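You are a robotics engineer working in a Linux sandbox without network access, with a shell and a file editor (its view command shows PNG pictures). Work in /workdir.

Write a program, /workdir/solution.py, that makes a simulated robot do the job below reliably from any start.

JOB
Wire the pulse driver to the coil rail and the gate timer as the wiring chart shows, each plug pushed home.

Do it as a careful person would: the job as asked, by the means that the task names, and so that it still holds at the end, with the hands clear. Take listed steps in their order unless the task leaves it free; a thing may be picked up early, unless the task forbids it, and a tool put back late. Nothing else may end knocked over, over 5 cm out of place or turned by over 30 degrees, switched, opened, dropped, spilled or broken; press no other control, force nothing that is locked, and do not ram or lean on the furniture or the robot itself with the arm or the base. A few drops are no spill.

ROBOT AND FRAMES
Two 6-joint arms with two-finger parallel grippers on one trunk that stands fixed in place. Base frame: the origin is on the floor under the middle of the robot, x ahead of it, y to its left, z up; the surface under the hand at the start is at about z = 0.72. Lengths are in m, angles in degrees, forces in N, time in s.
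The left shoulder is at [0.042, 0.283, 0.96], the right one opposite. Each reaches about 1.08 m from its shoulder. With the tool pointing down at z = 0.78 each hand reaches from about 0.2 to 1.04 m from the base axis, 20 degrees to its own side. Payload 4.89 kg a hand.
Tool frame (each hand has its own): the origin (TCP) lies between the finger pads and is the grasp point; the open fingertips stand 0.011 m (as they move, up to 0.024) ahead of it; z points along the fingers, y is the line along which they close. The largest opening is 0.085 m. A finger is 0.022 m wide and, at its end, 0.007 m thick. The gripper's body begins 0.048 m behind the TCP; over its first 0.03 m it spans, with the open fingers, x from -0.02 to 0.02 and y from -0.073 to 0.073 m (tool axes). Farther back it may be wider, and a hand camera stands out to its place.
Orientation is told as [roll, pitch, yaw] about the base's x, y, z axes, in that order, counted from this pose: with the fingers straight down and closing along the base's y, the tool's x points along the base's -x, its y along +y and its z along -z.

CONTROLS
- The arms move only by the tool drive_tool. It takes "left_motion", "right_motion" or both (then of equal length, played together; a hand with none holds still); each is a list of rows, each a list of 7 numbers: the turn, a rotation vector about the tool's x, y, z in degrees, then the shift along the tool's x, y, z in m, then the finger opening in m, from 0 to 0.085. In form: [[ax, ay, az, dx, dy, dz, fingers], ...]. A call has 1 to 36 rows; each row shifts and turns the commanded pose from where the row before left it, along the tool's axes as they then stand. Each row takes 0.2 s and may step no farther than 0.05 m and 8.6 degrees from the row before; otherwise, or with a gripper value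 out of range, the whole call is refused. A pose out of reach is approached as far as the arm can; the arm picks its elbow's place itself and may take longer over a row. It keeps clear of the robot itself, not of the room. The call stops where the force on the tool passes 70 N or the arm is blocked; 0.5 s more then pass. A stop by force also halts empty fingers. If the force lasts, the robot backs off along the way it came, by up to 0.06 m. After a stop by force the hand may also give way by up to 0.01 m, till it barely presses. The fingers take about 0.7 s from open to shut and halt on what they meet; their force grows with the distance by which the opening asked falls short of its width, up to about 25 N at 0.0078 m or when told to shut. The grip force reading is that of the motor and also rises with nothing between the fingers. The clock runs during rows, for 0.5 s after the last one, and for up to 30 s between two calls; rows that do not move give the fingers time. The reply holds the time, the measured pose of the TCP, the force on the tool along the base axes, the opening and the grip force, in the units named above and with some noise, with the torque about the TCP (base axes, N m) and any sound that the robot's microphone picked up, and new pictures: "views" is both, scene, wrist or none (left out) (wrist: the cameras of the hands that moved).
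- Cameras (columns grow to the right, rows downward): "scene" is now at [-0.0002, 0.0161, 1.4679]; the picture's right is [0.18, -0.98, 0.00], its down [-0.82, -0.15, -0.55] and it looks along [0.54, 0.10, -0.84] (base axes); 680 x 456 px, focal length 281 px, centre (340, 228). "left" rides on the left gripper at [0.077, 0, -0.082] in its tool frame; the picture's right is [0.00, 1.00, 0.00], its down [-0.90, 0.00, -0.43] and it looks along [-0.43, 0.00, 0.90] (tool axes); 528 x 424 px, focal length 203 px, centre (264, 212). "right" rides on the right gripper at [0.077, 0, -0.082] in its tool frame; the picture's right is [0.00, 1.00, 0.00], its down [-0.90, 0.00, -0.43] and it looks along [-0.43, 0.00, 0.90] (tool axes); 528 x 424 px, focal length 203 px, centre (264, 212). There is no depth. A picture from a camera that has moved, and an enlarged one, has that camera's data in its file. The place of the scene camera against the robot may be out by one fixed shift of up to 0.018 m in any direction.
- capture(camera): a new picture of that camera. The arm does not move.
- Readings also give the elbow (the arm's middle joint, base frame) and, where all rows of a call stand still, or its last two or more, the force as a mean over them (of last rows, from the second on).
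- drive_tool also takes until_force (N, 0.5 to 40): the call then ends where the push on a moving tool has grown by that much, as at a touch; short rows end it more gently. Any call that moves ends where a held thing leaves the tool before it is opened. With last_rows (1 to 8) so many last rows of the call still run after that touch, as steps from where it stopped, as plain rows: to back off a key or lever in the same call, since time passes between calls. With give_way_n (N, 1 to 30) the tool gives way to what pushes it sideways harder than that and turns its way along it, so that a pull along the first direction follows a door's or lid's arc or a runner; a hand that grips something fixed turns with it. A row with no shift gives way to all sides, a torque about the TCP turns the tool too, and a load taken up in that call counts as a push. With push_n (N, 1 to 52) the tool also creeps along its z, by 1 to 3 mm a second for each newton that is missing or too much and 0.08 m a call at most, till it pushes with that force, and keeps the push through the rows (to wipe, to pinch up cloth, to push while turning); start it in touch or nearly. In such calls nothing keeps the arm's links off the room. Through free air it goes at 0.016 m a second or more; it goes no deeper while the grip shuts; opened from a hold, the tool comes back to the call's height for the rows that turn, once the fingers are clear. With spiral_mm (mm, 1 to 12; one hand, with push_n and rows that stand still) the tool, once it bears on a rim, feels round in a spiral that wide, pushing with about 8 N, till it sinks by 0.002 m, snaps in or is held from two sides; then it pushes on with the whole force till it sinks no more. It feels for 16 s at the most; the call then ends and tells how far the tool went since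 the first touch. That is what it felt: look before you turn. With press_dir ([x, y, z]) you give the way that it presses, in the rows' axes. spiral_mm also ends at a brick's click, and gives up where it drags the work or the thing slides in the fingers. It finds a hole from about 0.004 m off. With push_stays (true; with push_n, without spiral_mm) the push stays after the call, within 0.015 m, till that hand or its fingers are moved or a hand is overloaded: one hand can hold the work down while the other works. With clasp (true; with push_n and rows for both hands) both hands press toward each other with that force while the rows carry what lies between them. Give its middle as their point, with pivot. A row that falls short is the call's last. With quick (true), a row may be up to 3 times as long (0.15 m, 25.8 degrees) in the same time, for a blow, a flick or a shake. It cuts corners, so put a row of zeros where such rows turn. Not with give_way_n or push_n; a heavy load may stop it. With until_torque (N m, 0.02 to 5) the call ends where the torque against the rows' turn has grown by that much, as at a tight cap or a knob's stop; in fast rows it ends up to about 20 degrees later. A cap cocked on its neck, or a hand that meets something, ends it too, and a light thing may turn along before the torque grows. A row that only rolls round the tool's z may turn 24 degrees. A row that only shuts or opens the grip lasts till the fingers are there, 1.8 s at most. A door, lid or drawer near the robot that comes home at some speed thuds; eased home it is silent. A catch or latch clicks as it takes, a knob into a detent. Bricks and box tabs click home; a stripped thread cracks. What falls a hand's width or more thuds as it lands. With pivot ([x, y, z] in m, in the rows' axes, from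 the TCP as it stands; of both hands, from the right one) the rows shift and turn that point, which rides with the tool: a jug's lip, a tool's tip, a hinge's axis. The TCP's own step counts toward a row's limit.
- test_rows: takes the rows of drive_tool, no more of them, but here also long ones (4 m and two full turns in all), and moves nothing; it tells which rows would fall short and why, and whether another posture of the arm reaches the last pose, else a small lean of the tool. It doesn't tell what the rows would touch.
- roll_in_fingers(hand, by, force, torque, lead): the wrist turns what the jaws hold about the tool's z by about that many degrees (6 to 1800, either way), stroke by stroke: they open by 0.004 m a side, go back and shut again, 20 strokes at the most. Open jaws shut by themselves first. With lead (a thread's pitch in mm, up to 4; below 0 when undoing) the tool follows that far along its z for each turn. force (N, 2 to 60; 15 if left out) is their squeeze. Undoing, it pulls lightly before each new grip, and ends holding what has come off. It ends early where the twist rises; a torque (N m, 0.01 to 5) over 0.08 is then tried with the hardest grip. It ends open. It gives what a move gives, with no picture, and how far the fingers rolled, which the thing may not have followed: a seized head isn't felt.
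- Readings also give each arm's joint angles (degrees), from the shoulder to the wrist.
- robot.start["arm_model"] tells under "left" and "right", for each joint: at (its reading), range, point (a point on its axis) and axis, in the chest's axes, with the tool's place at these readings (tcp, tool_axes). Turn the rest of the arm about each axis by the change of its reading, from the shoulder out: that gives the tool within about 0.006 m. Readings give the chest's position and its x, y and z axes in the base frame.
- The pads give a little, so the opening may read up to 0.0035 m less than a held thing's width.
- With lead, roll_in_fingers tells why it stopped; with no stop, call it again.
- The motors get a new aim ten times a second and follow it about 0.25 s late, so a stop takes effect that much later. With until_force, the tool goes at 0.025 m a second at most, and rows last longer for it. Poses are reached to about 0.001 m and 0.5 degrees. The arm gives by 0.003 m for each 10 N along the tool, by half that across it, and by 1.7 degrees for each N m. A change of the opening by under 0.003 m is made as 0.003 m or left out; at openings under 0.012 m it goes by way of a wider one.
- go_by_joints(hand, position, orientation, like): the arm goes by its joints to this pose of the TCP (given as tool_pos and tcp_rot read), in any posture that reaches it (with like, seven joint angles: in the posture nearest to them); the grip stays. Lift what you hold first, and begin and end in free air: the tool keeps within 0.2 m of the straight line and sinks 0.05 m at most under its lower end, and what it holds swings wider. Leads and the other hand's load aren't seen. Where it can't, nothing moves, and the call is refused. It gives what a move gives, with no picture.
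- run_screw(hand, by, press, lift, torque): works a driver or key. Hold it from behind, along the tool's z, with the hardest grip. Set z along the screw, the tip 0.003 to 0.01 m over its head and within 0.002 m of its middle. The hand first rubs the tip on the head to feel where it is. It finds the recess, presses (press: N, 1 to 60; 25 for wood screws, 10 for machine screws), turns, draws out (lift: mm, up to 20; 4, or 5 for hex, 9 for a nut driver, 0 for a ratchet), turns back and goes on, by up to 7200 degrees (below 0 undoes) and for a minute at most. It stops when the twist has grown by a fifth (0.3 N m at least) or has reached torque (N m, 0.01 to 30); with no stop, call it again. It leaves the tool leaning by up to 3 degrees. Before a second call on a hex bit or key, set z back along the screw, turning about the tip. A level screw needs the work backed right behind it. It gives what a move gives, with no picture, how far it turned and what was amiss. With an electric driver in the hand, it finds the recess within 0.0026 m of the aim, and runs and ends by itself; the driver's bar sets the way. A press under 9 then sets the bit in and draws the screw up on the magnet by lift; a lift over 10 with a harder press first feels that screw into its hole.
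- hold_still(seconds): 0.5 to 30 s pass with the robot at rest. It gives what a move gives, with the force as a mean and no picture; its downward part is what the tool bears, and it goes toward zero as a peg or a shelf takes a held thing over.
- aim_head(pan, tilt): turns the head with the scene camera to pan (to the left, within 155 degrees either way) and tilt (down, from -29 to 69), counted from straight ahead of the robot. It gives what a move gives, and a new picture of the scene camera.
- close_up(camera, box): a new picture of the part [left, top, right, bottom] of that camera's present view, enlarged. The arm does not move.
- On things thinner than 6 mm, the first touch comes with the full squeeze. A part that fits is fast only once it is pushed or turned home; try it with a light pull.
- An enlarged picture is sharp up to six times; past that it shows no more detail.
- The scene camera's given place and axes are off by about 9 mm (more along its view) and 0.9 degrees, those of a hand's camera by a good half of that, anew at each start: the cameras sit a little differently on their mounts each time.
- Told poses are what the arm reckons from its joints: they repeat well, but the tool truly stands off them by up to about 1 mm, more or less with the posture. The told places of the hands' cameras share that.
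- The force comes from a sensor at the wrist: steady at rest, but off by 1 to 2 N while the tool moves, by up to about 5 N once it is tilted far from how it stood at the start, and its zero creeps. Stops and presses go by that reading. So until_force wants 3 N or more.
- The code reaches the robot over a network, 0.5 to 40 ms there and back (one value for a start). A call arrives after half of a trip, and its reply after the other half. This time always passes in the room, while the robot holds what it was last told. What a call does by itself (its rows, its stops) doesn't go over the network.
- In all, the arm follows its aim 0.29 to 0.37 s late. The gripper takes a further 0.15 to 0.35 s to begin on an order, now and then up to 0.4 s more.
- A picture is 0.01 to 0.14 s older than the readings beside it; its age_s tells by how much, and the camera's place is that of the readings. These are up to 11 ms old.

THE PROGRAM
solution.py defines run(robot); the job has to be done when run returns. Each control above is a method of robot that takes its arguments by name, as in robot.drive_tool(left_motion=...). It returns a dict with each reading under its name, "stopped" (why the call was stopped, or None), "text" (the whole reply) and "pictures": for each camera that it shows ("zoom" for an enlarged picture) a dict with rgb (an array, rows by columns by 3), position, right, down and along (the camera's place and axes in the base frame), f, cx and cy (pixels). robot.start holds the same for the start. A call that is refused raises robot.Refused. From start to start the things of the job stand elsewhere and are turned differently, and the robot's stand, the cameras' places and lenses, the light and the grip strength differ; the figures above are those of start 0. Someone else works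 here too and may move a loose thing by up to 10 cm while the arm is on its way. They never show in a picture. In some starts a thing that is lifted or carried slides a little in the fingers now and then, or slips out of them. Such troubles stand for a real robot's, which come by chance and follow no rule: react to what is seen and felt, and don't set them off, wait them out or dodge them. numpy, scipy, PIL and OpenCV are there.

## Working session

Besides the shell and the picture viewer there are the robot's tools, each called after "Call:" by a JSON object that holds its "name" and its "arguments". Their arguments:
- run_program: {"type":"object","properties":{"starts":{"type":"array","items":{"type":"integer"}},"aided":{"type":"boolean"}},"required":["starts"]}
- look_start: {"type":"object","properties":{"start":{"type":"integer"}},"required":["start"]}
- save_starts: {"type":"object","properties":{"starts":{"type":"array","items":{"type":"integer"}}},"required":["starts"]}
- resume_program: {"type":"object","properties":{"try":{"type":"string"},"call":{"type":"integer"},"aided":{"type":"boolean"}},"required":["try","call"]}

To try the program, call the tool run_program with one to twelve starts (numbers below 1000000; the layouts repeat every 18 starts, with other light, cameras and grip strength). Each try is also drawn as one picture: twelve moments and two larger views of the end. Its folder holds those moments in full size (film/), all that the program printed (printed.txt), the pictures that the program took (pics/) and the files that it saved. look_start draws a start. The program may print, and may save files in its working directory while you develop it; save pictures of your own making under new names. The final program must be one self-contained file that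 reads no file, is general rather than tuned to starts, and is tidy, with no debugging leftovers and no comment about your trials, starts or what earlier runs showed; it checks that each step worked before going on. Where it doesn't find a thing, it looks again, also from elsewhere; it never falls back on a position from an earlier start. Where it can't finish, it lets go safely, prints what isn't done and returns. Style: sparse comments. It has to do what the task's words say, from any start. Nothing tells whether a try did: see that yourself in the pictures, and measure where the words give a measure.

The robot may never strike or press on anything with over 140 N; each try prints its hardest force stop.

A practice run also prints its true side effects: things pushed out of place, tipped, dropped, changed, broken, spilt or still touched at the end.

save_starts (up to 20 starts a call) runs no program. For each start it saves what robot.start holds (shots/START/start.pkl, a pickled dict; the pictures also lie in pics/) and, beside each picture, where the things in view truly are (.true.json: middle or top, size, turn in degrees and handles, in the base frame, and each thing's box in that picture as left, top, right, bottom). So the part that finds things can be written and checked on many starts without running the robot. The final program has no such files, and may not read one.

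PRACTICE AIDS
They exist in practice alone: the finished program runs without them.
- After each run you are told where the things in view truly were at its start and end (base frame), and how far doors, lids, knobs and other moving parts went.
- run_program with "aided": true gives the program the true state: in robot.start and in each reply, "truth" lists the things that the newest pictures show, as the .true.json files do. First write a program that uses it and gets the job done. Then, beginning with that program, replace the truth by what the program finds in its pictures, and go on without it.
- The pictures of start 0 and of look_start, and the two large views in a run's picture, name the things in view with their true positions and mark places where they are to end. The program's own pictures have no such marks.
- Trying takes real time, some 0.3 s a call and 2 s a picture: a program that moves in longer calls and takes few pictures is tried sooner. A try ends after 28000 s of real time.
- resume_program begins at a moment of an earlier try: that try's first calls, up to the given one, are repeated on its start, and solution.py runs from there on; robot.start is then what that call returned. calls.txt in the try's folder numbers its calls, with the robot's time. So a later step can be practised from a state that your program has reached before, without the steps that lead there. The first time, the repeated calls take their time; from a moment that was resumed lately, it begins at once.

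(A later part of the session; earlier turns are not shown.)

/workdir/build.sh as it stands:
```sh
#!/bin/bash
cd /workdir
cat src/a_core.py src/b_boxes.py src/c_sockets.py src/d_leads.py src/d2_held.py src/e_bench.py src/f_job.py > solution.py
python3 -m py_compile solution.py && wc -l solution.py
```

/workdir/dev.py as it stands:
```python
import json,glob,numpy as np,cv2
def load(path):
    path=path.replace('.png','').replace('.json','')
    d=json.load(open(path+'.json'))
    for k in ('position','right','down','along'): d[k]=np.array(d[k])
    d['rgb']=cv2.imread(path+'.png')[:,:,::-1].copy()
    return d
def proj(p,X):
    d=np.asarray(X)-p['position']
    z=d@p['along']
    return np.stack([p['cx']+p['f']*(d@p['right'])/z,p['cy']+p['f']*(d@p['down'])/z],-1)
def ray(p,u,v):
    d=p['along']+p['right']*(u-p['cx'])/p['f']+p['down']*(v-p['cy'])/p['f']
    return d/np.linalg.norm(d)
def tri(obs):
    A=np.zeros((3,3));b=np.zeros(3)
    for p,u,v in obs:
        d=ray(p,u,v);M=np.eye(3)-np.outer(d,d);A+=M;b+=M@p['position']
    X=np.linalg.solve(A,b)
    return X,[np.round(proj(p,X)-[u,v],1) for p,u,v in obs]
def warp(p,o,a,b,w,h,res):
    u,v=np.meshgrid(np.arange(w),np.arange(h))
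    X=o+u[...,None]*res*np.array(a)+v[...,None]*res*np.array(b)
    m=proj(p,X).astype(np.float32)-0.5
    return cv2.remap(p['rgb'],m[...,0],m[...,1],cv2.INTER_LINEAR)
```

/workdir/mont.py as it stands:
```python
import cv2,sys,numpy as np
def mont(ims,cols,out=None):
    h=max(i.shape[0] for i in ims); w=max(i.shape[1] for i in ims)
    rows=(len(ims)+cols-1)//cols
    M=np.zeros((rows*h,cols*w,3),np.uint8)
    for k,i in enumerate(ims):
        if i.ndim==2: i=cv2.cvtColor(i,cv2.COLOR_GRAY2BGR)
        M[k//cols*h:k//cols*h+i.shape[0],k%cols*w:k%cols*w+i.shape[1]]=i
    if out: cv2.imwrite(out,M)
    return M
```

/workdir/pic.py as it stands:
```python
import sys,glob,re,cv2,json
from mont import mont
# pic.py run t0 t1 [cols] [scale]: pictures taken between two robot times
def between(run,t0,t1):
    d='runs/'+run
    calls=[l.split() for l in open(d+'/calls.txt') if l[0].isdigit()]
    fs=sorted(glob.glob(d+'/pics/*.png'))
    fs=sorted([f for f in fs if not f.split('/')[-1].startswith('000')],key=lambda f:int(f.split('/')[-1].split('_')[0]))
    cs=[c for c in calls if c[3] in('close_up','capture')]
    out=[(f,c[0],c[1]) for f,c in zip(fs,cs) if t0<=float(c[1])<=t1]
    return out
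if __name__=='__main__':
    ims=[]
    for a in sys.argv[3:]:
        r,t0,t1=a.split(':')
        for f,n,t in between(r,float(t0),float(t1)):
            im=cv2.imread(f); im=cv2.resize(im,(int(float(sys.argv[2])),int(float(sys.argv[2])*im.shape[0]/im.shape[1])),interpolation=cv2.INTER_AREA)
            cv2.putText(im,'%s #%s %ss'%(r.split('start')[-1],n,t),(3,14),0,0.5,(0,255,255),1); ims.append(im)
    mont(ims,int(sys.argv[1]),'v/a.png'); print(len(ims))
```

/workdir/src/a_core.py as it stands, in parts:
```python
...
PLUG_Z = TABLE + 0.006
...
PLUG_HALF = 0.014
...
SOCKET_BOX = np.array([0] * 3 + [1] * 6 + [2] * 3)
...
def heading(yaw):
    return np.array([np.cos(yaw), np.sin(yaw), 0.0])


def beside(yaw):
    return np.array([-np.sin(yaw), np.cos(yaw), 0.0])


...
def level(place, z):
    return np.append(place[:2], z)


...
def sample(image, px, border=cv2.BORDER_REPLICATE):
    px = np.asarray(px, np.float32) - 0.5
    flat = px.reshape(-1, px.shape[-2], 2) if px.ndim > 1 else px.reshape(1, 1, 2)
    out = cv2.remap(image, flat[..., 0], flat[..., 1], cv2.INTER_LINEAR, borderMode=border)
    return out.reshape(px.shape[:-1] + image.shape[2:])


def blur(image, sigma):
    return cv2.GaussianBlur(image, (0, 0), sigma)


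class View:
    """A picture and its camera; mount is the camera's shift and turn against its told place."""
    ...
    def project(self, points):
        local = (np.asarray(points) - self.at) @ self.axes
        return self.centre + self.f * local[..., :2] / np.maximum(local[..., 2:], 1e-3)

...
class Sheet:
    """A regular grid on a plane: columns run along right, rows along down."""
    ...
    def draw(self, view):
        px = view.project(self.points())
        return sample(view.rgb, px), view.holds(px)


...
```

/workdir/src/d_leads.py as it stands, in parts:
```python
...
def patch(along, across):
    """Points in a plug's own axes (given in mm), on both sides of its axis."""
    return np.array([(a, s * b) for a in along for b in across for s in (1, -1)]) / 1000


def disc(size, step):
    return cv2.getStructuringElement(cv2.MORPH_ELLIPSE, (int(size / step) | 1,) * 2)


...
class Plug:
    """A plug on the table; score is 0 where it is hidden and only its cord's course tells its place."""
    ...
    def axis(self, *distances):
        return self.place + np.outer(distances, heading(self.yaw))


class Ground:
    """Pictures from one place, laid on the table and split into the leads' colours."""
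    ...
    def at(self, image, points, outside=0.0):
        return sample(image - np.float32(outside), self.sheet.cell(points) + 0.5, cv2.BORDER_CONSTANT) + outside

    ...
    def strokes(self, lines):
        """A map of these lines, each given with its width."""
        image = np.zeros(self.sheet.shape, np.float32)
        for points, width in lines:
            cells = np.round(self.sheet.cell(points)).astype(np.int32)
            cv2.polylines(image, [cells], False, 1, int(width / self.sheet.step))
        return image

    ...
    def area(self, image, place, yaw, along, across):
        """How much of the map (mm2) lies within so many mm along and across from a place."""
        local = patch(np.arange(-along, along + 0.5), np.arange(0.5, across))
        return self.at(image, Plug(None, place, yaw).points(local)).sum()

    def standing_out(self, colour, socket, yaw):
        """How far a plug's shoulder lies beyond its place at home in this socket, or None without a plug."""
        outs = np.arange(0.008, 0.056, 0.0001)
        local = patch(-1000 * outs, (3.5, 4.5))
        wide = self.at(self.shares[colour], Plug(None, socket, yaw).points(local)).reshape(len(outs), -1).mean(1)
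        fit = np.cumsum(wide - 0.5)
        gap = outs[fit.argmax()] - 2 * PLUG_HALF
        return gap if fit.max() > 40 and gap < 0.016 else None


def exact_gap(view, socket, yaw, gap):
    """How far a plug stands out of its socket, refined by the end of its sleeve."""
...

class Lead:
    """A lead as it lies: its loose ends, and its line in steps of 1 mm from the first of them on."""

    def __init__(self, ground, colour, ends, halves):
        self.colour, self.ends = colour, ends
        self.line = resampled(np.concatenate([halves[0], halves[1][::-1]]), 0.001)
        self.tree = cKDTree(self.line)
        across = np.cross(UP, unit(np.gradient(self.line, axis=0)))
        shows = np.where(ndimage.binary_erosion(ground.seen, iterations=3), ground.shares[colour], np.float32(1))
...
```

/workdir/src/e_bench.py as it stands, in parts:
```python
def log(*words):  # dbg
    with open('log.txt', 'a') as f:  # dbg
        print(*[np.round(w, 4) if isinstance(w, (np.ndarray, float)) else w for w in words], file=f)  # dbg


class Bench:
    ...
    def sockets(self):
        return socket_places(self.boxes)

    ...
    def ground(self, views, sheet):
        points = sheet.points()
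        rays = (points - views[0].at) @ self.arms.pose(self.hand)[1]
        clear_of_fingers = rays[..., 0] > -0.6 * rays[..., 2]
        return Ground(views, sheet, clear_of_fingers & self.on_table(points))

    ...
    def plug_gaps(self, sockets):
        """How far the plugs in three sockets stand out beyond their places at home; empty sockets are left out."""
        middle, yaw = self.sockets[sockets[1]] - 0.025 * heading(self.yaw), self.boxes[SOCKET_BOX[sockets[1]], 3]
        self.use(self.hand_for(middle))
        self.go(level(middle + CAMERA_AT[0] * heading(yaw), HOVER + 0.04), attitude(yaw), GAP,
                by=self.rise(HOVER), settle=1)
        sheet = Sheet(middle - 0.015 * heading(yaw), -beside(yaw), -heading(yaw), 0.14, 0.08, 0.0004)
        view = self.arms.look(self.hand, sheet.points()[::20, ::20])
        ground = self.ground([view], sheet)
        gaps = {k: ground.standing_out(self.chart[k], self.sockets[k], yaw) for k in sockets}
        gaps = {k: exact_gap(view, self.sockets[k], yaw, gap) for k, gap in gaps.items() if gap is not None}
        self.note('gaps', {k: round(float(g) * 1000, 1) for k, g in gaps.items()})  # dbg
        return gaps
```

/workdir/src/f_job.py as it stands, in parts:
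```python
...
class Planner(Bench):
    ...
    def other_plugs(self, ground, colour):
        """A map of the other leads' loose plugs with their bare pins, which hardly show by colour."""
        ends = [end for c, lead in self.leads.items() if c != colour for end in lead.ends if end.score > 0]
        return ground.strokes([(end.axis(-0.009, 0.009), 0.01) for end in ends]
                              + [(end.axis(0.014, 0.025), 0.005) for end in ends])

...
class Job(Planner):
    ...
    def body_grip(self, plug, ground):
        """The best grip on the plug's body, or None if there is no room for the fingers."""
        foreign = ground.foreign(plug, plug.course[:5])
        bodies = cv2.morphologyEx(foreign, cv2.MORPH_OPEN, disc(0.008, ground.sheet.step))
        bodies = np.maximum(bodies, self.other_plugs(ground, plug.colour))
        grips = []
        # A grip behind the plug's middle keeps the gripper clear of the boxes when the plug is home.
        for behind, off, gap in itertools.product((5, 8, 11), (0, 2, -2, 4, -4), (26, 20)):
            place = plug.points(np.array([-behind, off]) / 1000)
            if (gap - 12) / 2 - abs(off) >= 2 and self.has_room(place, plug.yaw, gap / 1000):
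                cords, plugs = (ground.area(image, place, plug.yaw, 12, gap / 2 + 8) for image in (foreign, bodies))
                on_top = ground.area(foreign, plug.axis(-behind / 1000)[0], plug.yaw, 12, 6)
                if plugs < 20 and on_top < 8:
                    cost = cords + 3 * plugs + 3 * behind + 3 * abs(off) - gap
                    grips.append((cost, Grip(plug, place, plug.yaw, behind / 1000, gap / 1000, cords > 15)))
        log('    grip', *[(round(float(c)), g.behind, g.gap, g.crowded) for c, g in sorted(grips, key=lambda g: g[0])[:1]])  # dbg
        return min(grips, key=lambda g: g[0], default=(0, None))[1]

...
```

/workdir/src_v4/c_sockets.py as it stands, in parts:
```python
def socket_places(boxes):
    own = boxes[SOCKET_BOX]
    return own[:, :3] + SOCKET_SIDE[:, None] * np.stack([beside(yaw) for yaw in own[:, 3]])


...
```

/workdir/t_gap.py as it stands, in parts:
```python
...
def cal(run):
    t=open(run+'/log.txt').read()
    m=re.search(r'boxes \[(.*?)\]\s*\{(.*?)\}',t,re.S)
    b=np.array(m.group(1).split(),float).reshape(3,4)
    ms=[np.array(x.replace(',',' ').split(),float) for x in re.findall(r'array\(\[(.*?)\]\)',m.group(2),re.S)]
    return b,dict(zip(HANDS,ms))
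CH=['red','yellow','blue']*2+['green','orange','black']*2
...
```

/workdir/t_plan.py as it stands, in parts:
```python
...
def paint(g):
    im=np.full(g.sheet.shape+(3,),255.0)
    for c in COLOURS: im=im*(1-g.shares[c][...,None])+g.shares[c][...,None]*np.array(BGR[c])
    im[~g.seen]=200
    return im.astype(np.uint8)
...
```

View /workdir/v/a.png

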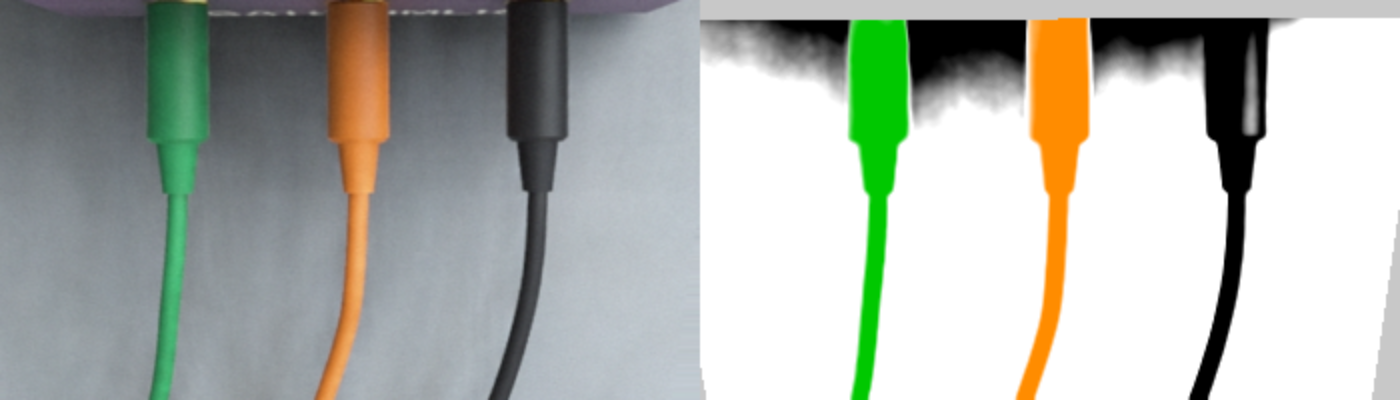

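```bash
cd /workdir; python3 - <<'E'
def sub(p,a,b):
    s=open(p).read(); assert s.count(a)==1,(p,a,s.count(a)); open(p,'w').write(s.replace(a,b))
p='src/d_leads.py'
s=open(p).read()
a=s.index("    def standing_out(self"); b=s.index("class Lead:")
s=s[:a].rstrip()+'''


def standing_out(view, ground, colour, socket, yaw):
    """How far a plug stands out beyond its place at home in this socket, or None without a plug."""
    def along(outs, sides):
        return Plug(None, socket, yaw).points(patch(-1000 * outs, sides)).reshape(len(outs), -1, 3)

    points = along(np.arange(0.022, 0.036, 0.001), np.arange(0.5, 8))
    weights = ground.at(ground.shares[colour], points) + 1e-3
    socket = socket + np.average((points - socket) @ beside(yaw), weights=weights) * beside(yaw)
    outs = np.arange(0.008, 0.056, 0.0005)
    body = np.cumsum(ground.at(ground.shares[colour], along(outs, (3.5, 4.5))).mean(1) - 0.5)
    gap = outs[body.argmax()] - 2 * PLUG_HALF
    if body.max() < 8 or not -0.004 < gap < 0.016:
        return None
    # The end of the sleeve is the sharpest mark.
    gaps = gap + np.arange(-0.0025, 0.0025, 0.0001)
    colours = sample(blur(view.rgb, 0.7), view.project(along(gaps + 0.038, (2.4, 2.7)))).mean(1)
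    change = np.linalg.norm(np.diff(colours, axis=0), axis=1)
    return np.average(gaps[1:], weights=np.maximum(change - change.max() / 2, 1e-9))


'''+s[b:]
open(p,'w').write(s)
sub('src/e_bench.py','''        gaps = {k: ground.standing_out(self.chart[k], self.sockets[k], yaw) for k in sockets}
        gaps = {k: exact_gap(view, self.sockets[k], yaw, gap) for k, gap in gaps.items() if gap is not None}
''','''        gaps = {k: standing_out(view, ground, self.chart[k], self.sockets[k], yaw) for k in sockets}
        gaps = {k: gap for k, gap in gaps.items() if gap is not None}
''')
E
./build.sh
cat > t_gap3.py <<'E'
from t_gap import *
from pic import between
for run in sorted(glob.glob('runs/'+sys.argv[1])):
    try: b,m=cal(run)
    except Exception: continue
    S=socket_places(b); pics=between(run[5:],0,1e9); res=[]
    for l in open(run+'/log.txt'):
        if ' gaps ' not in l: continue
        t=float(l.split()[0])
        fs=[f for f,n,tt in pics if float(tt)<=t+0.11]
        old='gaps [' in l
        for f in fs[-4:] if old else fs[-1:]:
            p=load(f); g=int(np.argmin(np.abs(S[1::3,1]-p['position'][1]))); yaw=b[SOCKET_BOX[3*g],3]
            middle=S[3*g+1]-0.025*heading(yaw)
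            sheet=Sheet(middle-0.015*heading(yaw),-beside(yaw),-heading(yaw),0.14,0.08,0.0004)
            hand='left' if abs(p['f']*0+1) and l.split('|')[1].split()[0]=='l' else 'right'
            if old: hand='left' if g<2 else hand
            v=View(p,m[hand]); gr=Ground([v],sheet,((b[1,:3]-sheet.points())@heading(b[1,3]))>0.004)
            o=[standing_out(v,gr,CH[k],S[k],yaw) for k in range(3*g,3*g+3)]
            mn=min([x for x in o if x is not None],default=0)
            s=' '.join('-' if x is None else '%d'%round((x-mn)*1e4) for x in o)
            if not old:
                was=set(map(int,re.findall(r'(\d+):',l.split('|')[0])))
                if was!={3*g+i for i,x in enumerate(o) if x is not None}: s+='!!'
            res.append(s)
    print(run[5:],' / '.join(res[-12:]), [r for r in res if '!!' in r])
E
python3 t_gap3.py '01[346]*'
cat > t_blk2.py <<'E'
from t_gap import *
from pic import between
rows=[]
for run in sorted(glob.glob('runs/'+sys.argv[1])):
    try: b,m=cal(run)
    except Exception: continue
    pics=between(run[5:],0,1e9); L=open(run+'/log.txt').read().split('\n')
    for i,l in enumerate(L):
        if ' take ' not in l: continue
        w=l.split(); t=float(w[0]); col=w[2]; behind=float(w[3])
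        if behind>0.02 or col=='black': continue
        down=next((float(x.split()[2]) for x in L[i+1:i+2] if ' down ' in x),None)
        if down is None: continue
        hand={'l':'left','r':'right'}[l.split('|')[1].split()[0]]
        f=[f for f,n,tt in pics if float(tt)<=t+0.11][-1]
        Y=b[1,3]; place=level(b[1,:3]-float(w[5])*heading(Y)+float(w[6])*beside(Y),PLUG_Z); yaw=np.radians(float(w[7]))
        v=View(load(f),m[hand]); sheet=Sheet(place-0.02*heading(yaw),-beside(yaw),-heading(yaw),0.2,0.2,0.0006)
        gr=Ground([v],sheet,((b[1,:3]-sheet.points())@heading(Y))>0.004)
        r=[]
        for d in (0.005,0.007):
            dark=cv2.morphologyEx((gr.shares['black']>0.9).astype(np.float32),cv2.MORPH_OPEN,disc(d,0.0006))
            r.append(min(gr.area(dark,place-behind*heading(yaw),yaw,12,g/2+8) for g in (20,)))
            r.append(min(gr.area(dark,place-behind*heading(yaw),yaw,12,g/2+8) for g in (26,)))
        rows.append((run[5:],t,col,down,np.round(r)))
print(len(rows))
for r in rows:
    if r[3]>0.006 or r[4].max()>5: print(*r)
E
python3 t_blk2.py '01[346]*'
```

```text
1656 solution.py
013_start10 0 1 0 / 1 0 0 / - - - / 0 0 0 []
013_start3 0 0 - / 3 0 - / 0 - - / 0 - - / 1 1 0 / 3 0 1 / 3 5 0 / 0 2 0 []
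013_start4 0 1 2 / 0 1 1 / - 0 0 / - 0 0 / 0 1 2 / 0 2 2 / - 0 0 / - 0 0 / 0 1 0 / 1 1 0 / 0 0 0 / 0 0 1 []
013_start5 - - - / - - - / - - - / - - - / - 0 - / 0 0 - / - - - / - - - / 1 9 0 / 2 2 0 / 0 0 5 / 1 1 0 []
013_start6 0 1 0 / 0 4 3 / 0 2 7 / 1 1 0 []
013_start7 0 1 1 / 0 1 1 / - - - / - - - / 0 1 1 / 0 0 0 / - - - / - - - / 0 1 0 / 0 0 0 / - - - / - - - []
013_start8 0 1 0 / 1 2 0 / 10 7 0 / 0 0 0 []
013_start9 0 1 0 / 1 1 0 / 0 - 0 / 1 8 0 / - - - / 0 - - / 0 - 0 / 0 8 0 / 0 - - / - - - / 0 - 0 / 0 8 0 []
014_start0  []
014_start1 - 0 - / - 0 - / - - - / - 0 - / 0 0 - / 0 0 - / - - - / - 0 - / 0 1 1 / 2 2 0 / 0 - - / 1 0 1 []
014_start11 0 1 1 / 0 1 1 / 0 - 0 / 0 - - / 0 1 1 / 0 1 1 / 1 1 0 / 1 1 0 []
014_start12 0 1 0 / 0 11 2 / 0 1 0 / 0 1 0 []
014_start13 0 0 0 / 0 1 0 / - - 0 / 1 1 0 []
014_start14  []
014_start15 1 1 0 / 0 1 0 / - - 0 / 0 1 0 []
014_start16  []
014_start17 1 1 0 / 0 2 0 / 5 2 0 / 0 1 0 []
014_start2 0 1 1 / 0 0 0 / 0 0 0 / 0 0 - / 0 0 0 / 0 1 1 / 0 0 1 / 0 1 0 []
014_start7 0 0 - / 0 1 0 / - - - / - - - / 0 1 1 / 0 1 13 / 0 - 0 / 1 - 0 / 1 1 0 / 0 1 13 / 1 0 0 / 0 0 0 []
014_start9 0 1 0 / 0 1 0 / 0 1 0 / 0 0 0 []
016_start18 0 0 0 / 0 0 0 / 0 0 0 / 0 0 0 []
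016_start19 1 1 0 / 1 1 0 / 2 2 0 / 1 1 0 []
016_start20 0 1 0 / 0 0 1 / 0 1 0 / 0 0 0 []
016_start21 0 1 0 / 0 1 0 / 0 1 1 / 1 2 0 []
016_start22 1 0 0 / 1 0 0 / 1 0 -!! / 1 1 0 ['1 0 -!!']
016_start23 1 1 0 / 0 0 0 / 0 1 0 / 0 0 0 []
016_start24 0 1 1 / 4 0 1 / 0 1 1 / 1 1 0 []
016_start25 0 0 0 / 0 0 2 / 0 1 0 / 0 0 0 []
016_start26 0 0 0 / 0 1 2 / 0 1 1 / 0 1 0 []
016_start28 0 1 0 / 0 1 0 / 0 1 0 / 0 1 0 []
016_start32 0 2 1 / 0 1 0 / 0 1 0 / 0 1 2 []
016_start34 1 1 0 / 1 0 0 / 0 1 0 / 1 0 0 / 4 3 0!! / 0 1 0 ['4 3 0!!']
456
013_start3 562.2 orange 0.0132 [225. 243. 224. 242.]
013_start5 329.7 red 0.0065 [24. 24.  0.  0.]
013_start7 92.2 orange 0.0015 [25. 25.  0.  0.]
013_start7 325.5 red 0.0045 [42. 42. 32. 32.]
013_start7 699.0 orange 0.0008 [1. 7. 1. 7.]
013_start7 1275.2 orange 0.0047 [45. 45. 36. 36.]
014_start1 367.5 blue 0.0089 [47. 47. 45. 45.]
014_start1 436.4 blue 0.0135 [120. 140. 120. 140.]
014_start11 83.2 yellow 0.0045 [58. 58.  4.  4.]
014_start13 551.1 green 0.0008 [16. 16.  0.  0.]
014_start15 212.1 blue 0.0049 [20. 20.  0.  0.]
014_start7 213.6 yellow 0.0069 [0. 0. 0. 0.]
014_start7 422.8 blue 0.0071 [0. 0. 0. 0.]
014_start7 447.3 blue 0.0068 [0. 0. 0. 0.]
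016_start18 251.3 red 0.0133 [59. 59. 58. 58.]
016_start18 270.2 red 0.0142 [141. 179. 141. 180.]
016_start18 288.7 red 0.0134 [ 86. 114.  86. 114.]
016_start18 347.1 red 0.0053 [31. 31.  0.  0.]
016_start19 426.3 green 0.0006 [84. 84.  0.  0.]
016_start20 256.9 orange 0.0043 [29. 60. 29. 60.]
016_start21 232.0 red 0.0065 [0. 0. 0. 0.]
016_start23 487.7 orange 0.0031 [147. 147. 110. 110.]
016_start23 508.5 orange 0.0048 [28. 28. 24. 24.]
016_start24 369.6 yellow 0.0123 [82. 90. 72. 81.]
016_start24 387.8 yellow 0.0111 [107. 120. 101. 113.]
016_start25 133.4 yellow 0.0064 [ 96. 134.  56.  93.]
016_start25 143.5 yellow 0.0054 [ 61. 104.  32.  72.]
016_start25 261.8 yellow 0.0043 [42. 42. 33. 33.]
016_start25 521.1 blue 0.0048 [26. 26.  0.  0.]
016_start25 629.5 green 0.005 [72. 72.  0.  0.]
016_start25 736.7 orange 0.0007 [13. 13.  0.  0.]
016_start32 199.2 red 0.0096 [0. 0. 0. 0.]
016_start32 218.1 red 0.0085 [36. 66. 35. 65.]
016_start32 236.1 red 0.0012 [0. 6. 0. 5.]
016_start32 625.5 green 0.0052 [35. 42.  0.  0.]
```

```bash
cd /workdir; cat > t_x.py <<'E'
from t_gap import *
from pic import between
from t_plan import paint
ims=[]
for run,g,hand in (('016_start22',2,'left'),('014_start13',2,'right'),('013_start10',2,'right'),('014_start1',2,'right')):
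    b,m=cal('runs/'+run); S=socket_places(b)
    f=between(run,0,1e9)[-4+g][0]
    v=View(load(f),m[hand]); yaw=b[1,3]; middle=S[3*g+1]-0.025*heading(yaw)
    sheet=Sheet(middle-0.015*heading(yaw),-beside(yaw),-heading(yaw),0.14,0.08,0.0004)
    gr=Ground([v],sheet,((b[1,:3]-sheet.points())@heading(b[1,3]))>0.004)
    print([standing_out(v,gr,CH[k],S[k],yaw) for k in range(3*g,3*g+3)])
    rgb,_=sheet.draw(v)
    ims.append(np.concatenate([rgb[...,::-1].astype(np.uint8),paint(gr)],1))
cv2.imwrite('v/a.png',np.concatenate([np.concatenate(ims[:2],1),np.concatenate(ims[2:],1)]))
E
python3 t_x.py; grep gaps runs/016_start22/log.txt | cut -c1-100
```

```text
[np.float64(-0.0008612897134080577), np.float64(-0.0007408098133274243), np.float64(-0.0006656357899078268)]
[None, None, np.float64(0.015429807322013454)]
[None, None, None]
[np.float64(0.002664747501027788), None, None]
 545.9 gaps {0: 0.3, 1: 0.3, 2: 0.3} | l [0.6348, 0.0632, 0.9094] [-0.5, -0.5, 0.4] [0.6, -0.8, -0.2
 547.7 gaps {3: 0.5, 4: 0.5, 5: 0.4} | l [0.6356, -0.0974, 0.9102] [-0.1, -0.4, -0.1] [0.4, 0.0, 0.1
 554.5 gaps {6: 0.1, 7: 0.1, 8: -0.0} | r [0.6373, -0.2212, 0.9125] [0.3, -0.5, 0.0] [-0.3, -0.6, -0
 556.3 gaps {9: 0.6, 10: 0.5, 11: 0.5} | r [0.6369, -0.3753, 0.9103] [0.0, -0.4, 0.0] [-0.2, 0.1, 0.
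```

View /workdir/v/a.png

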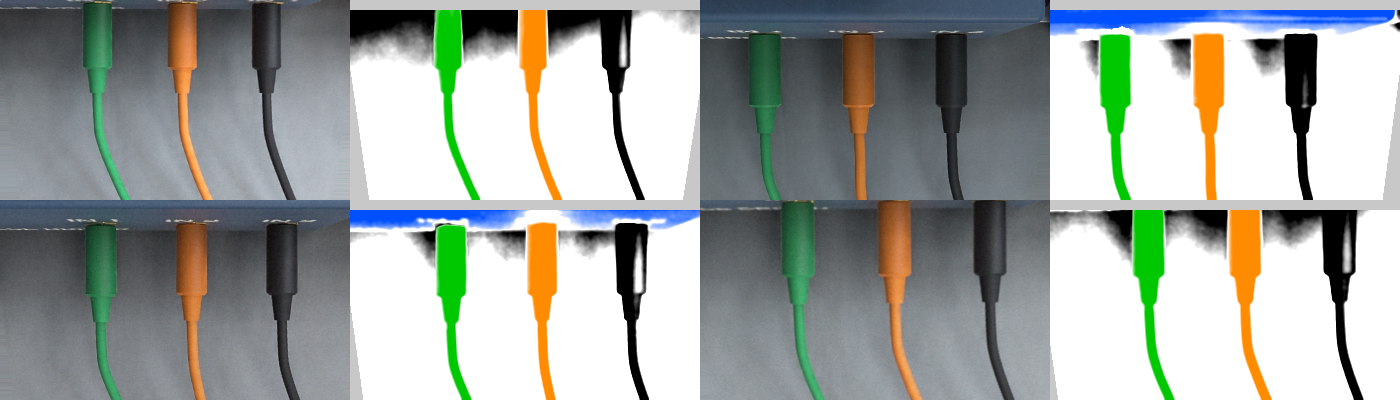

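```bash
cd /workdir; python3 - <<'E'
def sub(p,a,b):
    s=open(p).read(); assert s.count(a)==1,(p,a,s.count(a)); open(p,'w').write(s.replace(a,b))
p='src/d_leads.py'
sub(p,'''    points = along(np.arange(0.022, 0.036, 0.001), np.arange(0.5, 8))
    weights = ground.at(ground.shares[colour], points) + 1e-3
    socket = socket + np.average((points - socket) @ beside(yaw), weights=weights) * beside(yaw)
''','''    shows = cv2.morphologyEx(ground.shares[colour], cv2.MORPH_CLOSE, disc(0.004, ground.sheet.step))
    points = along(np.arange(0.026, 0.039, 0.001), np.arange(0.5, 8))
    weights = ground.at(shows, points) ** 2 + 1e-3
    socket = socket + np.average((points - socket) @ beside(yaw), weights=weights) * beside(yaw)
''')
sub(p,"np.cumsum(ground.at(ground.shares[colour], along(outs","np.cumsum(ground.at(shows, along(outs")
p='src/f_job.py'
sub(p,'''        bodies = cv2.morphologyEx(foreign, cv2.MORPH_OPEN, disc(0.008, ground.sheet.step))
''','''        dark = (ground.shares['black'] > 0.9) & (plug.colour != 'black')
        bodies = cv2.morphologyEx(np.maximum(foreign, dark), cv2.MORPH_OPEN, disc(0.007, ground.sheet.step))
''')
sub(p,'''        return ground.strokes([(end.axis(-0.009, 0.009), 0.01) for end in ends]
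                              + [(end.axis(0.014, 0.025), 0.005) for end in ends])''','''        parts = ((-0.022, -0.014, 0.006), (-0.009, 0.009, 0.01), (0.014, 0.025, 0.005))
        return ground.strokes([(end.axis(first, last), width) for end in ends for first, last, width in parts])''')
s=open('t_gap3.py').read()
s=s.replace("            if old: hand='left' if g<2 else hand\n","            if old and g in (1,2): continue\n            if old: hand='left' if g<2 else 'right'\n")
open('t_gap3.py','w').write(s)
E
./build.sh; python3 t_gap3.py '01[346]*'
```

```text
1658 solution.py
013_start10 0 1 0 / 1 0 0 []
013_start3 0 1 - / 0 - - / 1 1 0 / 1 2 0 []
013_start4 0 - 0 / - 0 0 / 0 1 2 / - 0 1 / 0 1 2 / - 0 0 / 0 1 2 / - 0 0 / 0 1 0 / 0 0 1 []
013_start5 - - - / - - - / - 0 - / - - - / - - - / - - - / - - - / - - - / - 0 - / - - - / 1 9 0 / 1 1 0 []
013_start6 0 1 0 / 1 1 0 []
013_start7 0 0 - / - - - / 0 0 1 / - - - / 0 0 0 / - - - / 0 1 1 / - - - / 0 0 1 / - - - / 0 1 0 / - - - []
013_start8 0 1 0 / 0 0 0 []
013_start9 0 1 0 / 1 8 0 / - - - / 0 8 0 / 0 1 1 / 0 8 0 []
014_start0  []
014_start1 - 0 - / - 0 - / 0 0 - / - 0 - / 0 1 1 / 1 0 1 []
014_start11 0 1 1 / 0 - - / 0 1 1 / 1 1 0 []
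014_start12 0 2 1 / 0 1 0 []
014_start13 0 0 0 / 1 1 0 []
014_start14  []
014_start15 1 1 0 / 0 1 1 []
014_start16  []
014_start17 1 1 0 / 0 1 0 []
014_start2 0 1 1 / - - - / 0 0 0 / - - - []
014_start7 0 0 - / - - - / 0 1 1 / 1 - 0 / 1 1 0 / 0 0 0 []
014_start9 0 1 0 / 0 0 0 []
016_start18 0 0 0 / 0 0 0 / 0 0 0 / 0 0 0 []
016_start19 1 0 0 / 1 1 0 / 2 2 0 / 1 1 0 []
016_start20 0 1 0 / 0 1 1 / 0 1 0 / 0 0 0 []
016_start21 0 1 0 / 0 1 0 / 0 1 1 / 1 2 0 []
016_start22 1 0 1 / 1 0 0 / 2 1 0 / 1 1 0 []
016_start23 1 1 0 / 0 0 0 / 0 1 0 / 0 0 0 []
016_start24 0 1 1 / 4 0 0 / 0 1 1 / 1 1 0 []
016_start25 0 0 0 / 0 0 2 / 0 1 0 / 0 0 0 []
016_start26 0 0 0 / 0 1 2 / 0 1 1 / 0 1 0 []
016_start28 0 1 0 / 0 1 0 / 1 1 0 / 0 1 0 []
016_start32 0 2 1 / 0 1 0 / 0 1 0 / 0 1 2 []
016_start34 1 1 0 / 1 0 0 / 0 1 0 / 1 0 0 / 4 3 0!! / 0 1 0 ['4 3 0!!']
```

```bash
cd /workdir && cat build.sh && wc -l src/* solution.py && cat src/a_core* src/b_boxes*
```

```text
#!/bin/bash
cd /workdir
cat src/a_core.py src/b_boxes.py src/c_sockets.py src/d_leads.py src/d2_held.py src/e_bench.py src/f_job.py > solution.py
python3 -m py_compile solution.py && wc -l solution.py
   297 src/a_core.py
    31 src/b_boxes.py
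   104 src/c_sockets.py
    41 src/d2_held.py
   299 src/d_leads.py
   272 src/e_bench.py
   614 src/f_job.py
    26 src/x_gather.py
  1658 solution.py
  3342 total
"""Wires the pulse driver to the coil rail and the gate timer as the wiring chart shows."""
import itertools

import cv2
import numpy as np
from scipy import ndimage
from scipy.optimize import least_squares
from scipy.spatial import cKDTree
from scipy.spatial.transform import Rotation
from scipy.stats import siegelslopes

HANDS = ('left', 'right')
UP = np.array([0.0, 0.0, 1.0])
FINGERS_DOWN = np.diag([-1.0, 1.0, -1.0])
CAMERA_AT = np.array([0.077, 0.0, -0.082])
CAMERA_AXIS = np.array([-0.43, 0.0, 0.903])
ARM_BASE = {'left': np.array([0.06, 0.42]), 'right': np.array([0.06, -0.42])}
SIDE = {'left': 1, 'right': -1}
ARM_LENGTH = 0.77
OPEN = 0.085
GAP = 0.024
FINGER_REACH = 0.023
WIDEST_TURN = np.radians(105)

TABLE = 0.72
SOCKET_Z = TABLE + 0.0337
PLUG_Z = TABLE + 0.006
BOX_TOP = TABLE + 0.07
CARRY = TABLE + 0.1
HOVER = TABLE + 0.15
HIGH = TABLE + 0.19
HANGING = TABLE + 0.45
NUT_ACROSS = 0.0132
PLUG_HALF = 0.014
PLUG_TAIL = 0.026
GRIPPED_AT = np.array([-0.005, 0.0, 0.018])
CORD = 0.33
LINK = 0.006
SPLAY = 0.9
# A hanging lead settles in one of these shapes (along its chord, backward) when it is laid out.
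LAID_SHAPES = np.array([
    [(-19, -15), (75, 62), (125, 113), (150, 120), (175, 80), (200, 45), (240, 18), (300, -8)],
    [(-19, -15), (70, 52), (120, 95), (150, 100), (175, 75), (195, 20), (225, -35), (265, -90)]]) / 1000
HUES = {'red': 2, 'orange': 25, 'yellow': 50, 'green': 140, 'blue': 219}
COLOURS = (*HUES, 'black')
NAMES = [f'{group} {n}' for group in ('COIL', 'OUT', 'IN', 'GATE') for n in (1, 2, 3)]
# Per socket: its box, and how far it sits to the left of that box's middle.
SOCKET_BOX = np.array([0] * 3 + [1] * 6 + [2] * 3)
SOCKET_SIDE = np.array([36, 0, -36, 98, 62, 26, -26, -62, -98, 36, 0, -36]) / 1000
SOCKET_VIEWS = ((0, -20, 0.25), (32, -12, 0.24), (-32, -22, 0.23), (16, -26, 0.22), (-16, -12, 0.25))


class Trouble(Exception):
    """A step that did not work."""


def unit(v):
    return v / (np.linalg.norm(v, axis=-1, keepdims=True) + 1e-12)


def heading(yaw):
    return np.array([np.cos(yaw), np.sin(yaw), 0.0])


def beside(yaw):
    return np.array([-np.sin(yaw), np.cos(yaw), 0.0])


def yaw_of(way):
    return np.arctan2(way[1], way[0])


def level(place, z):
    return np.append(place[:2], z)


def wrap(angle):
    return (angle + np.pi) % (2 * np.pi) - np.pi


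def attitude(yaw, pitch=0.0, roll=0.0):
    return Rotation.from_euler('xyz', [roll, pitch, yaw]).as_matrix() @ FINGERS_DOWN


def turned(rotvec):
    return Rotation.from_rotvec(rotvec).as_matrix()


def turn_between(a, b):
    return Rotation.from_matrix(a.T @ b).as_rotvec()


def tips_at(place, height):
    """The TCP's place that puts the fingertips so high above the table."""
    return level(place, TABLE + FINGER_REACH + height)


def reach_left(hand, places):
    """How far places lie within a hand's reach and clear of both shoulders; below 0 where they do not."""
    wrist = np.sqrt(np.maximum(ARM_LENGTH ** 2 - (places[..., 2] - TABLE) ** 2, 0))
    stretch = np.linalg.norm(places[..., :2] - ARM_BASE[hand], axis=-1)
    apart = np.linalg.norm(places[..., :2] - [0.14, -0.33 * SIDE[hand]], axis=-1)
    folded = np.interp(places[..., 2] - TABLE, (0.025, 0.08, 0.18), (0.295, 0.28, 0.235))
    return np.min([np.hypot(wrist + 0.1, 0.133) - stretch, stretch - folded, apart - 0.27, places[..., 0] - 0.24], axis=0)


def within_reach(hand, place):
    """The nearest place on the way to the hand's own side that it reaches."""
    way = place + np.outer(np.linspace(0, 1, 60), [0.45, 0.25 * SIDE[hand], place[2]] - place)
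    return way[np.argmax(reach_left(hand, way) > 0)]


def resampled(points, step):
    way = np.concatenate([[0], np.cumsum(np.linalg.norm(np.diff(points, axis=0), axis=1))])
    return np.stack([np.interp(np.arange(0, way[-1], step), way, p) for p in points.T], -1)


def sample(image, px, border=cv2.BORDER_REPLICATE):
    px = np.asarray(px, np.float32) - 0.5
    flat = px.reshape(-1, px.shape[-2], 2) if px.ndim > 1 else px.reshape(1, 1, 2)
    out = cv2.remap(image, flat[..., 0], flat[..., 1], cv2.INTER_LINEAR, borderMode=border)
    return out.reshape(px.shape[:-1] + image.shape[2:])


def blur(image, sigma):
    return cv2.GaussianBlur(image, (0, 0), sigma)


class View:
    """A picture and its camera; mount is the camera's shift and turn against its told place."""

    def __init__(self, picture, mount=np.zeros(6)):
        self.picture = picture
        self.rgb = np.asarray(picture['rgb'], np.float32)
        self.f = picture['f']
        self.centre = np.array([picture['cx'], picture['cy']])
        self.size = np.array(self.rgb.shape[1::-1])
        self.told_at = np.array(picture['position'], float)
        axes = np.column_stack([picture[k] for k in ('right', 'down', 'along')])
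        self.told_axes = Rotation.from_matrix(axes).as_matrix()
        self.set_mount(mount)

    def set_mount(self, mount):
        self.at = self.told_at + self.told_axes @ mount[:3]
        self.axes = self.told_axes @ turned(mount[3:])

    def project(self, points):
        local = (np.asarray(points) - self.at) @ self.axes
        return self.centre + self.f * local[..., :2] / np.maximum(local[..., 2:], 1e-3)

    def ray(self, px):
        flat = (np.asarray(px) - self.centre) / self.f
        return unit(np.concatenate([flat, np.ones(flat.shape[:-1] + (1,))], -1) @ self.axes.T)

    def on_plane(self, px, point, normal=UP):
        ray = self.ray(px)
        return self.at + ray * ((point - self.at) @ normal / (ray @ normal))[..., None]

    def holds(self, px, margin=1):
        return np.all((px > margin) & (px < self.size - margin), axis=-1)


class Sheet:
    """A regular grid on a plane: columns run along right, rows along down."""

    def __init__(self, middle, right, down, width, height, step):
        self.right, self.down, self.step = right, down, step
        self.shape = (int(round(height / step)), int(round(width / step)))
        self.origin = middle - step * (right * (self.shape[1] - 1) + down * (self.shape[0] - 1)) / 2

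    def point(self, col, row):
        col, row = np.asarray(col, float)[..., None], np.asarray(row, float)[..., None]
        return self.origin + self.step * (col * self.right + row * self.down)

    def cell(self, points):
        d = (np.asarray(points) - self.origin) / self.step
        return np.stack([d @ self.right, d @ self.down], -1)

    def points(self):
        return self.point(*np.meshgrid(np.arange(self.shape[1]), np.arange(self.shape[0])))

    def draw(self, view):
        px = view.project(self.points())
        return sample(view.rgb, px), view.holds(px)


class Arms:
    """Moves the hands along waypoints and keeps track of their commanded poses."""

    def __init__(self, robot):
        self.robot = robot
        self.reading = robot.start
        self.aim = {h: self.pose(h) for h in HANDS}
        self.grip = {h: min(self.width(h), OPEN) for h in HANDS}
        self.mount = {h: np.zeros(6) for h in HANDS}
        self.snapped = False

    def pose(self, hand):
        roll, pitch, yaw = np.radians(self.reading[hand + '_tcp_rot'])
        return np.array(self.reading[hand + '_tool_pos']), attitude(yaw, pitch, roll)

    def width(self, hand):
        return self.reading[hand + '_width']

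    def rows(self, paths, step):
        """Rows that bring the hands to each of their waypoints at the same time."""
        poses, rows = dict(self.aim), {h: [] for h in paths}
        for waypoints in zip(*paths.values()):
            moves = [(turn_between(poses[h][1], axes), at - poses[h][0]) for h, (at, axes, _) in zip(paths, waypoints)]
            n = int(np.ceil(max(max(np.linalg.norm(shift) / step, np.linalg.norm(turn) / np.radians(8.4), 1)
                                for turn, shift in moves)))
            for h, (turn, shift), (target, target_axes, grip) in zip(paths, moves, waypoints):
                axes = poses[h][1]
                self.grip[h] = self.grip[h] if grip is None else grip
                for _ in range(n):
                    rows[h].append([float(v) for v in (*np.degrees(turn / n), *(axes.T @ shift / n), self.grip[h])])
                    axes = axes @ turned(turn / n)
                poses[h] = target, target_axes
        return rows

    def drive(self, **arguments):
        self.reading = self.robot.drive_tool(**arguments)
        self.snapped |= 'snap' in self.reading['text']

    def move(self, paths, step=0.048, settle=0, loaded=False, **options):
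        """paths: for each hand equally many waypoints (place, axes, opening or None)."""
        rows = {h: r + [[0.0] * 6 + [float(self.grip[h])]] * settle for h, r in self.rows(paths, step).items()}
        count = max(map(len, rows.values()))
        for first in range(0, count, 36):
            self.drive(**{h + '_motion': r[first:first + 36] for h, r in rows.items()}, **options)
            if self.reading['stopped']:
                break
        for h, path in paths.items():
            at, axes = self.pose(h)
            target, target_axes, _ = path[-1]
            if self.reading['stopped'] or (not loaded and np.linalg.norm(at - target) > 0.004):
                self.aim[h] = at, axes
            elif loaded:
                self.aim[h] = target, target_axes
            else:
                trust = np.clip(np.abs(at - target) / 0.0018, 0.3, 0.9)
                self.aim[h] = (target + trust * (at - target),
                               target_axes @ turned(0.3 * turn_between(target_axes, axes)))
        return self.reading

    def travel(self, paths, **options):
        """A move through free air that has to arrive."""
        reading = self.move(paths, **options)
        for h, path in paths.items():
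            if reading['stopped'] or np.linalg.norm(self.pose(h)[0] - path[-1][0]) > 0.006:
                raise Trouble(f"the {h} hand did not arrive ({reading['stopped']})")
        return reading

    def camera(self, hand):
        """The hand's camera where it is now, without a new picture."""
        at, axes = self.pose(hand)
        along = axes @ unit(CAMERA_AXIS)
        picture = dict(self.robot.start['pictures'][hand], position=at + axes @ CAMERA_AT,
                       right=axes[:, 1], down=np.cross(along, axes[:, 1]), along=along)
        return View(picture, self.mount[hand])

    def look(self, hand, points=None, most=6.0):
        """A new picture, enlarged so that it just holds the given points."""
        if points is not None:
            camera = self.camera(hand)
            px = camera.project(points).reshape(-1, 2)
            low, high = np.maximum(px.min(0), 0), np.minimum(px.max(0), camera.size)
            half = camera.size / 2 * max(((high - low) / camera.size).max(), 1 / most)
            if half[0] < 0.45 * camera.size[0]:
                middle = np.clip((low + high) / 2, half, camera.size - half)
                box = [int(round(v)) for v in (*(middle - half), *(middle + half))]
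                return View(self.robot.close_up(camera=hand, box=box)['pictures']['zoom'], self.mount[hand])
        return View(self.robot.capture(camera=hand)['pictures'][hand], self.mount[hand])


def gazing(target, distance, yaw, pitch, roll=0.0):
    """The tool's pose that puts the target in the middle of the hand's picture."""
    axes = attitude(yaw, pitch, roll)
    return target - axes @ (distance * unit(CAMERA_AXIS) + CAMERA_AT), axes


def balanced(rgb, grey):
    return rgb * (np.mean(grey) / np.maximum(grey, 1))


def hue_and_chroma(rgb):
    hsv = cv2.cvtColor(np.asarray(rgb, np.float32).reshape(-1, 1, 3), cv2.COLOR_RGB2HSV).reshape(np.shape(rgb))
    return hsv[..., 0], hsv[..., 1], hsv[..., 2]


def hue_gap(hue, other):
    return np.abs((hue - other + 180) % 360 - 180)



def nearest_colour(hue):
    return min(HUES, key=lambda colour: hue_gap(hue, HUES[colour]))

def blobs(mask, sheet, least):
    count, _, stats, middles = cv2.connectedComponentsWithStats(mask.astype(np.uint8))
    found = [(stats[i, 4] * sheet.step ** 2, sheet.point(*middles[i])) for i in range(1, count)]
    return sorted((b for b in found if b[0] > least), key=lambda b: -b[0])


def rough_boxes(view):
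    """The three boxes (x, y, z, yaw of each front) from the purple timer and the blue driver, or None."""
    sheet = Sheet(np.array([0.65, 0.0, BOX_TOP]), -beside(0), -heading(0), 1.6, 0.9, 0.003)
    rgb, seen = sheet.draw(view)
    _, chroma, value = hue_and_chroma(rgb)
    plain = seen & (chroma < 0.25) & (value > 70) & (value < 235)
    if plain.sum() < 200:
        return None
    hue, chroma, value = hue_and_chroma(balanced(blur(rgb, 1), np.median(rgb[plain], axis=0)))

    def areas(middle, least):
        mask = (seen & (hue_gap(hue, middle) < 28) & (chroma > 0.2) & (value > 25)).astype(np.uint8)
        mask = cv2.morphologyEx(mask, cv2.MORPH_OPEN, np.ones((3, 3)))
        return blobs(cv2.morphologyEx(mask, cv2.MORPH_CLOSE, np.ones((13, 13))), sheet, least)

    for size, timer in areas(290, 0.004):
        for _, driver in areas(212, 0.004):
            row = driver - timer
            if size < 0.03 and 0.12 < np.linalg.norm(row) < 0.3 and row[1] > abs(row[0]):
                yaw = np.arctan2(-row[0], row[1])
                front = timer - 0.04 * heading(yaw)
                return np.array([[*(front + side * beside(yaw))[:2], SOCKET_Z, yaw] for side in (0.438, 0.216, 0)])
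    return None
```

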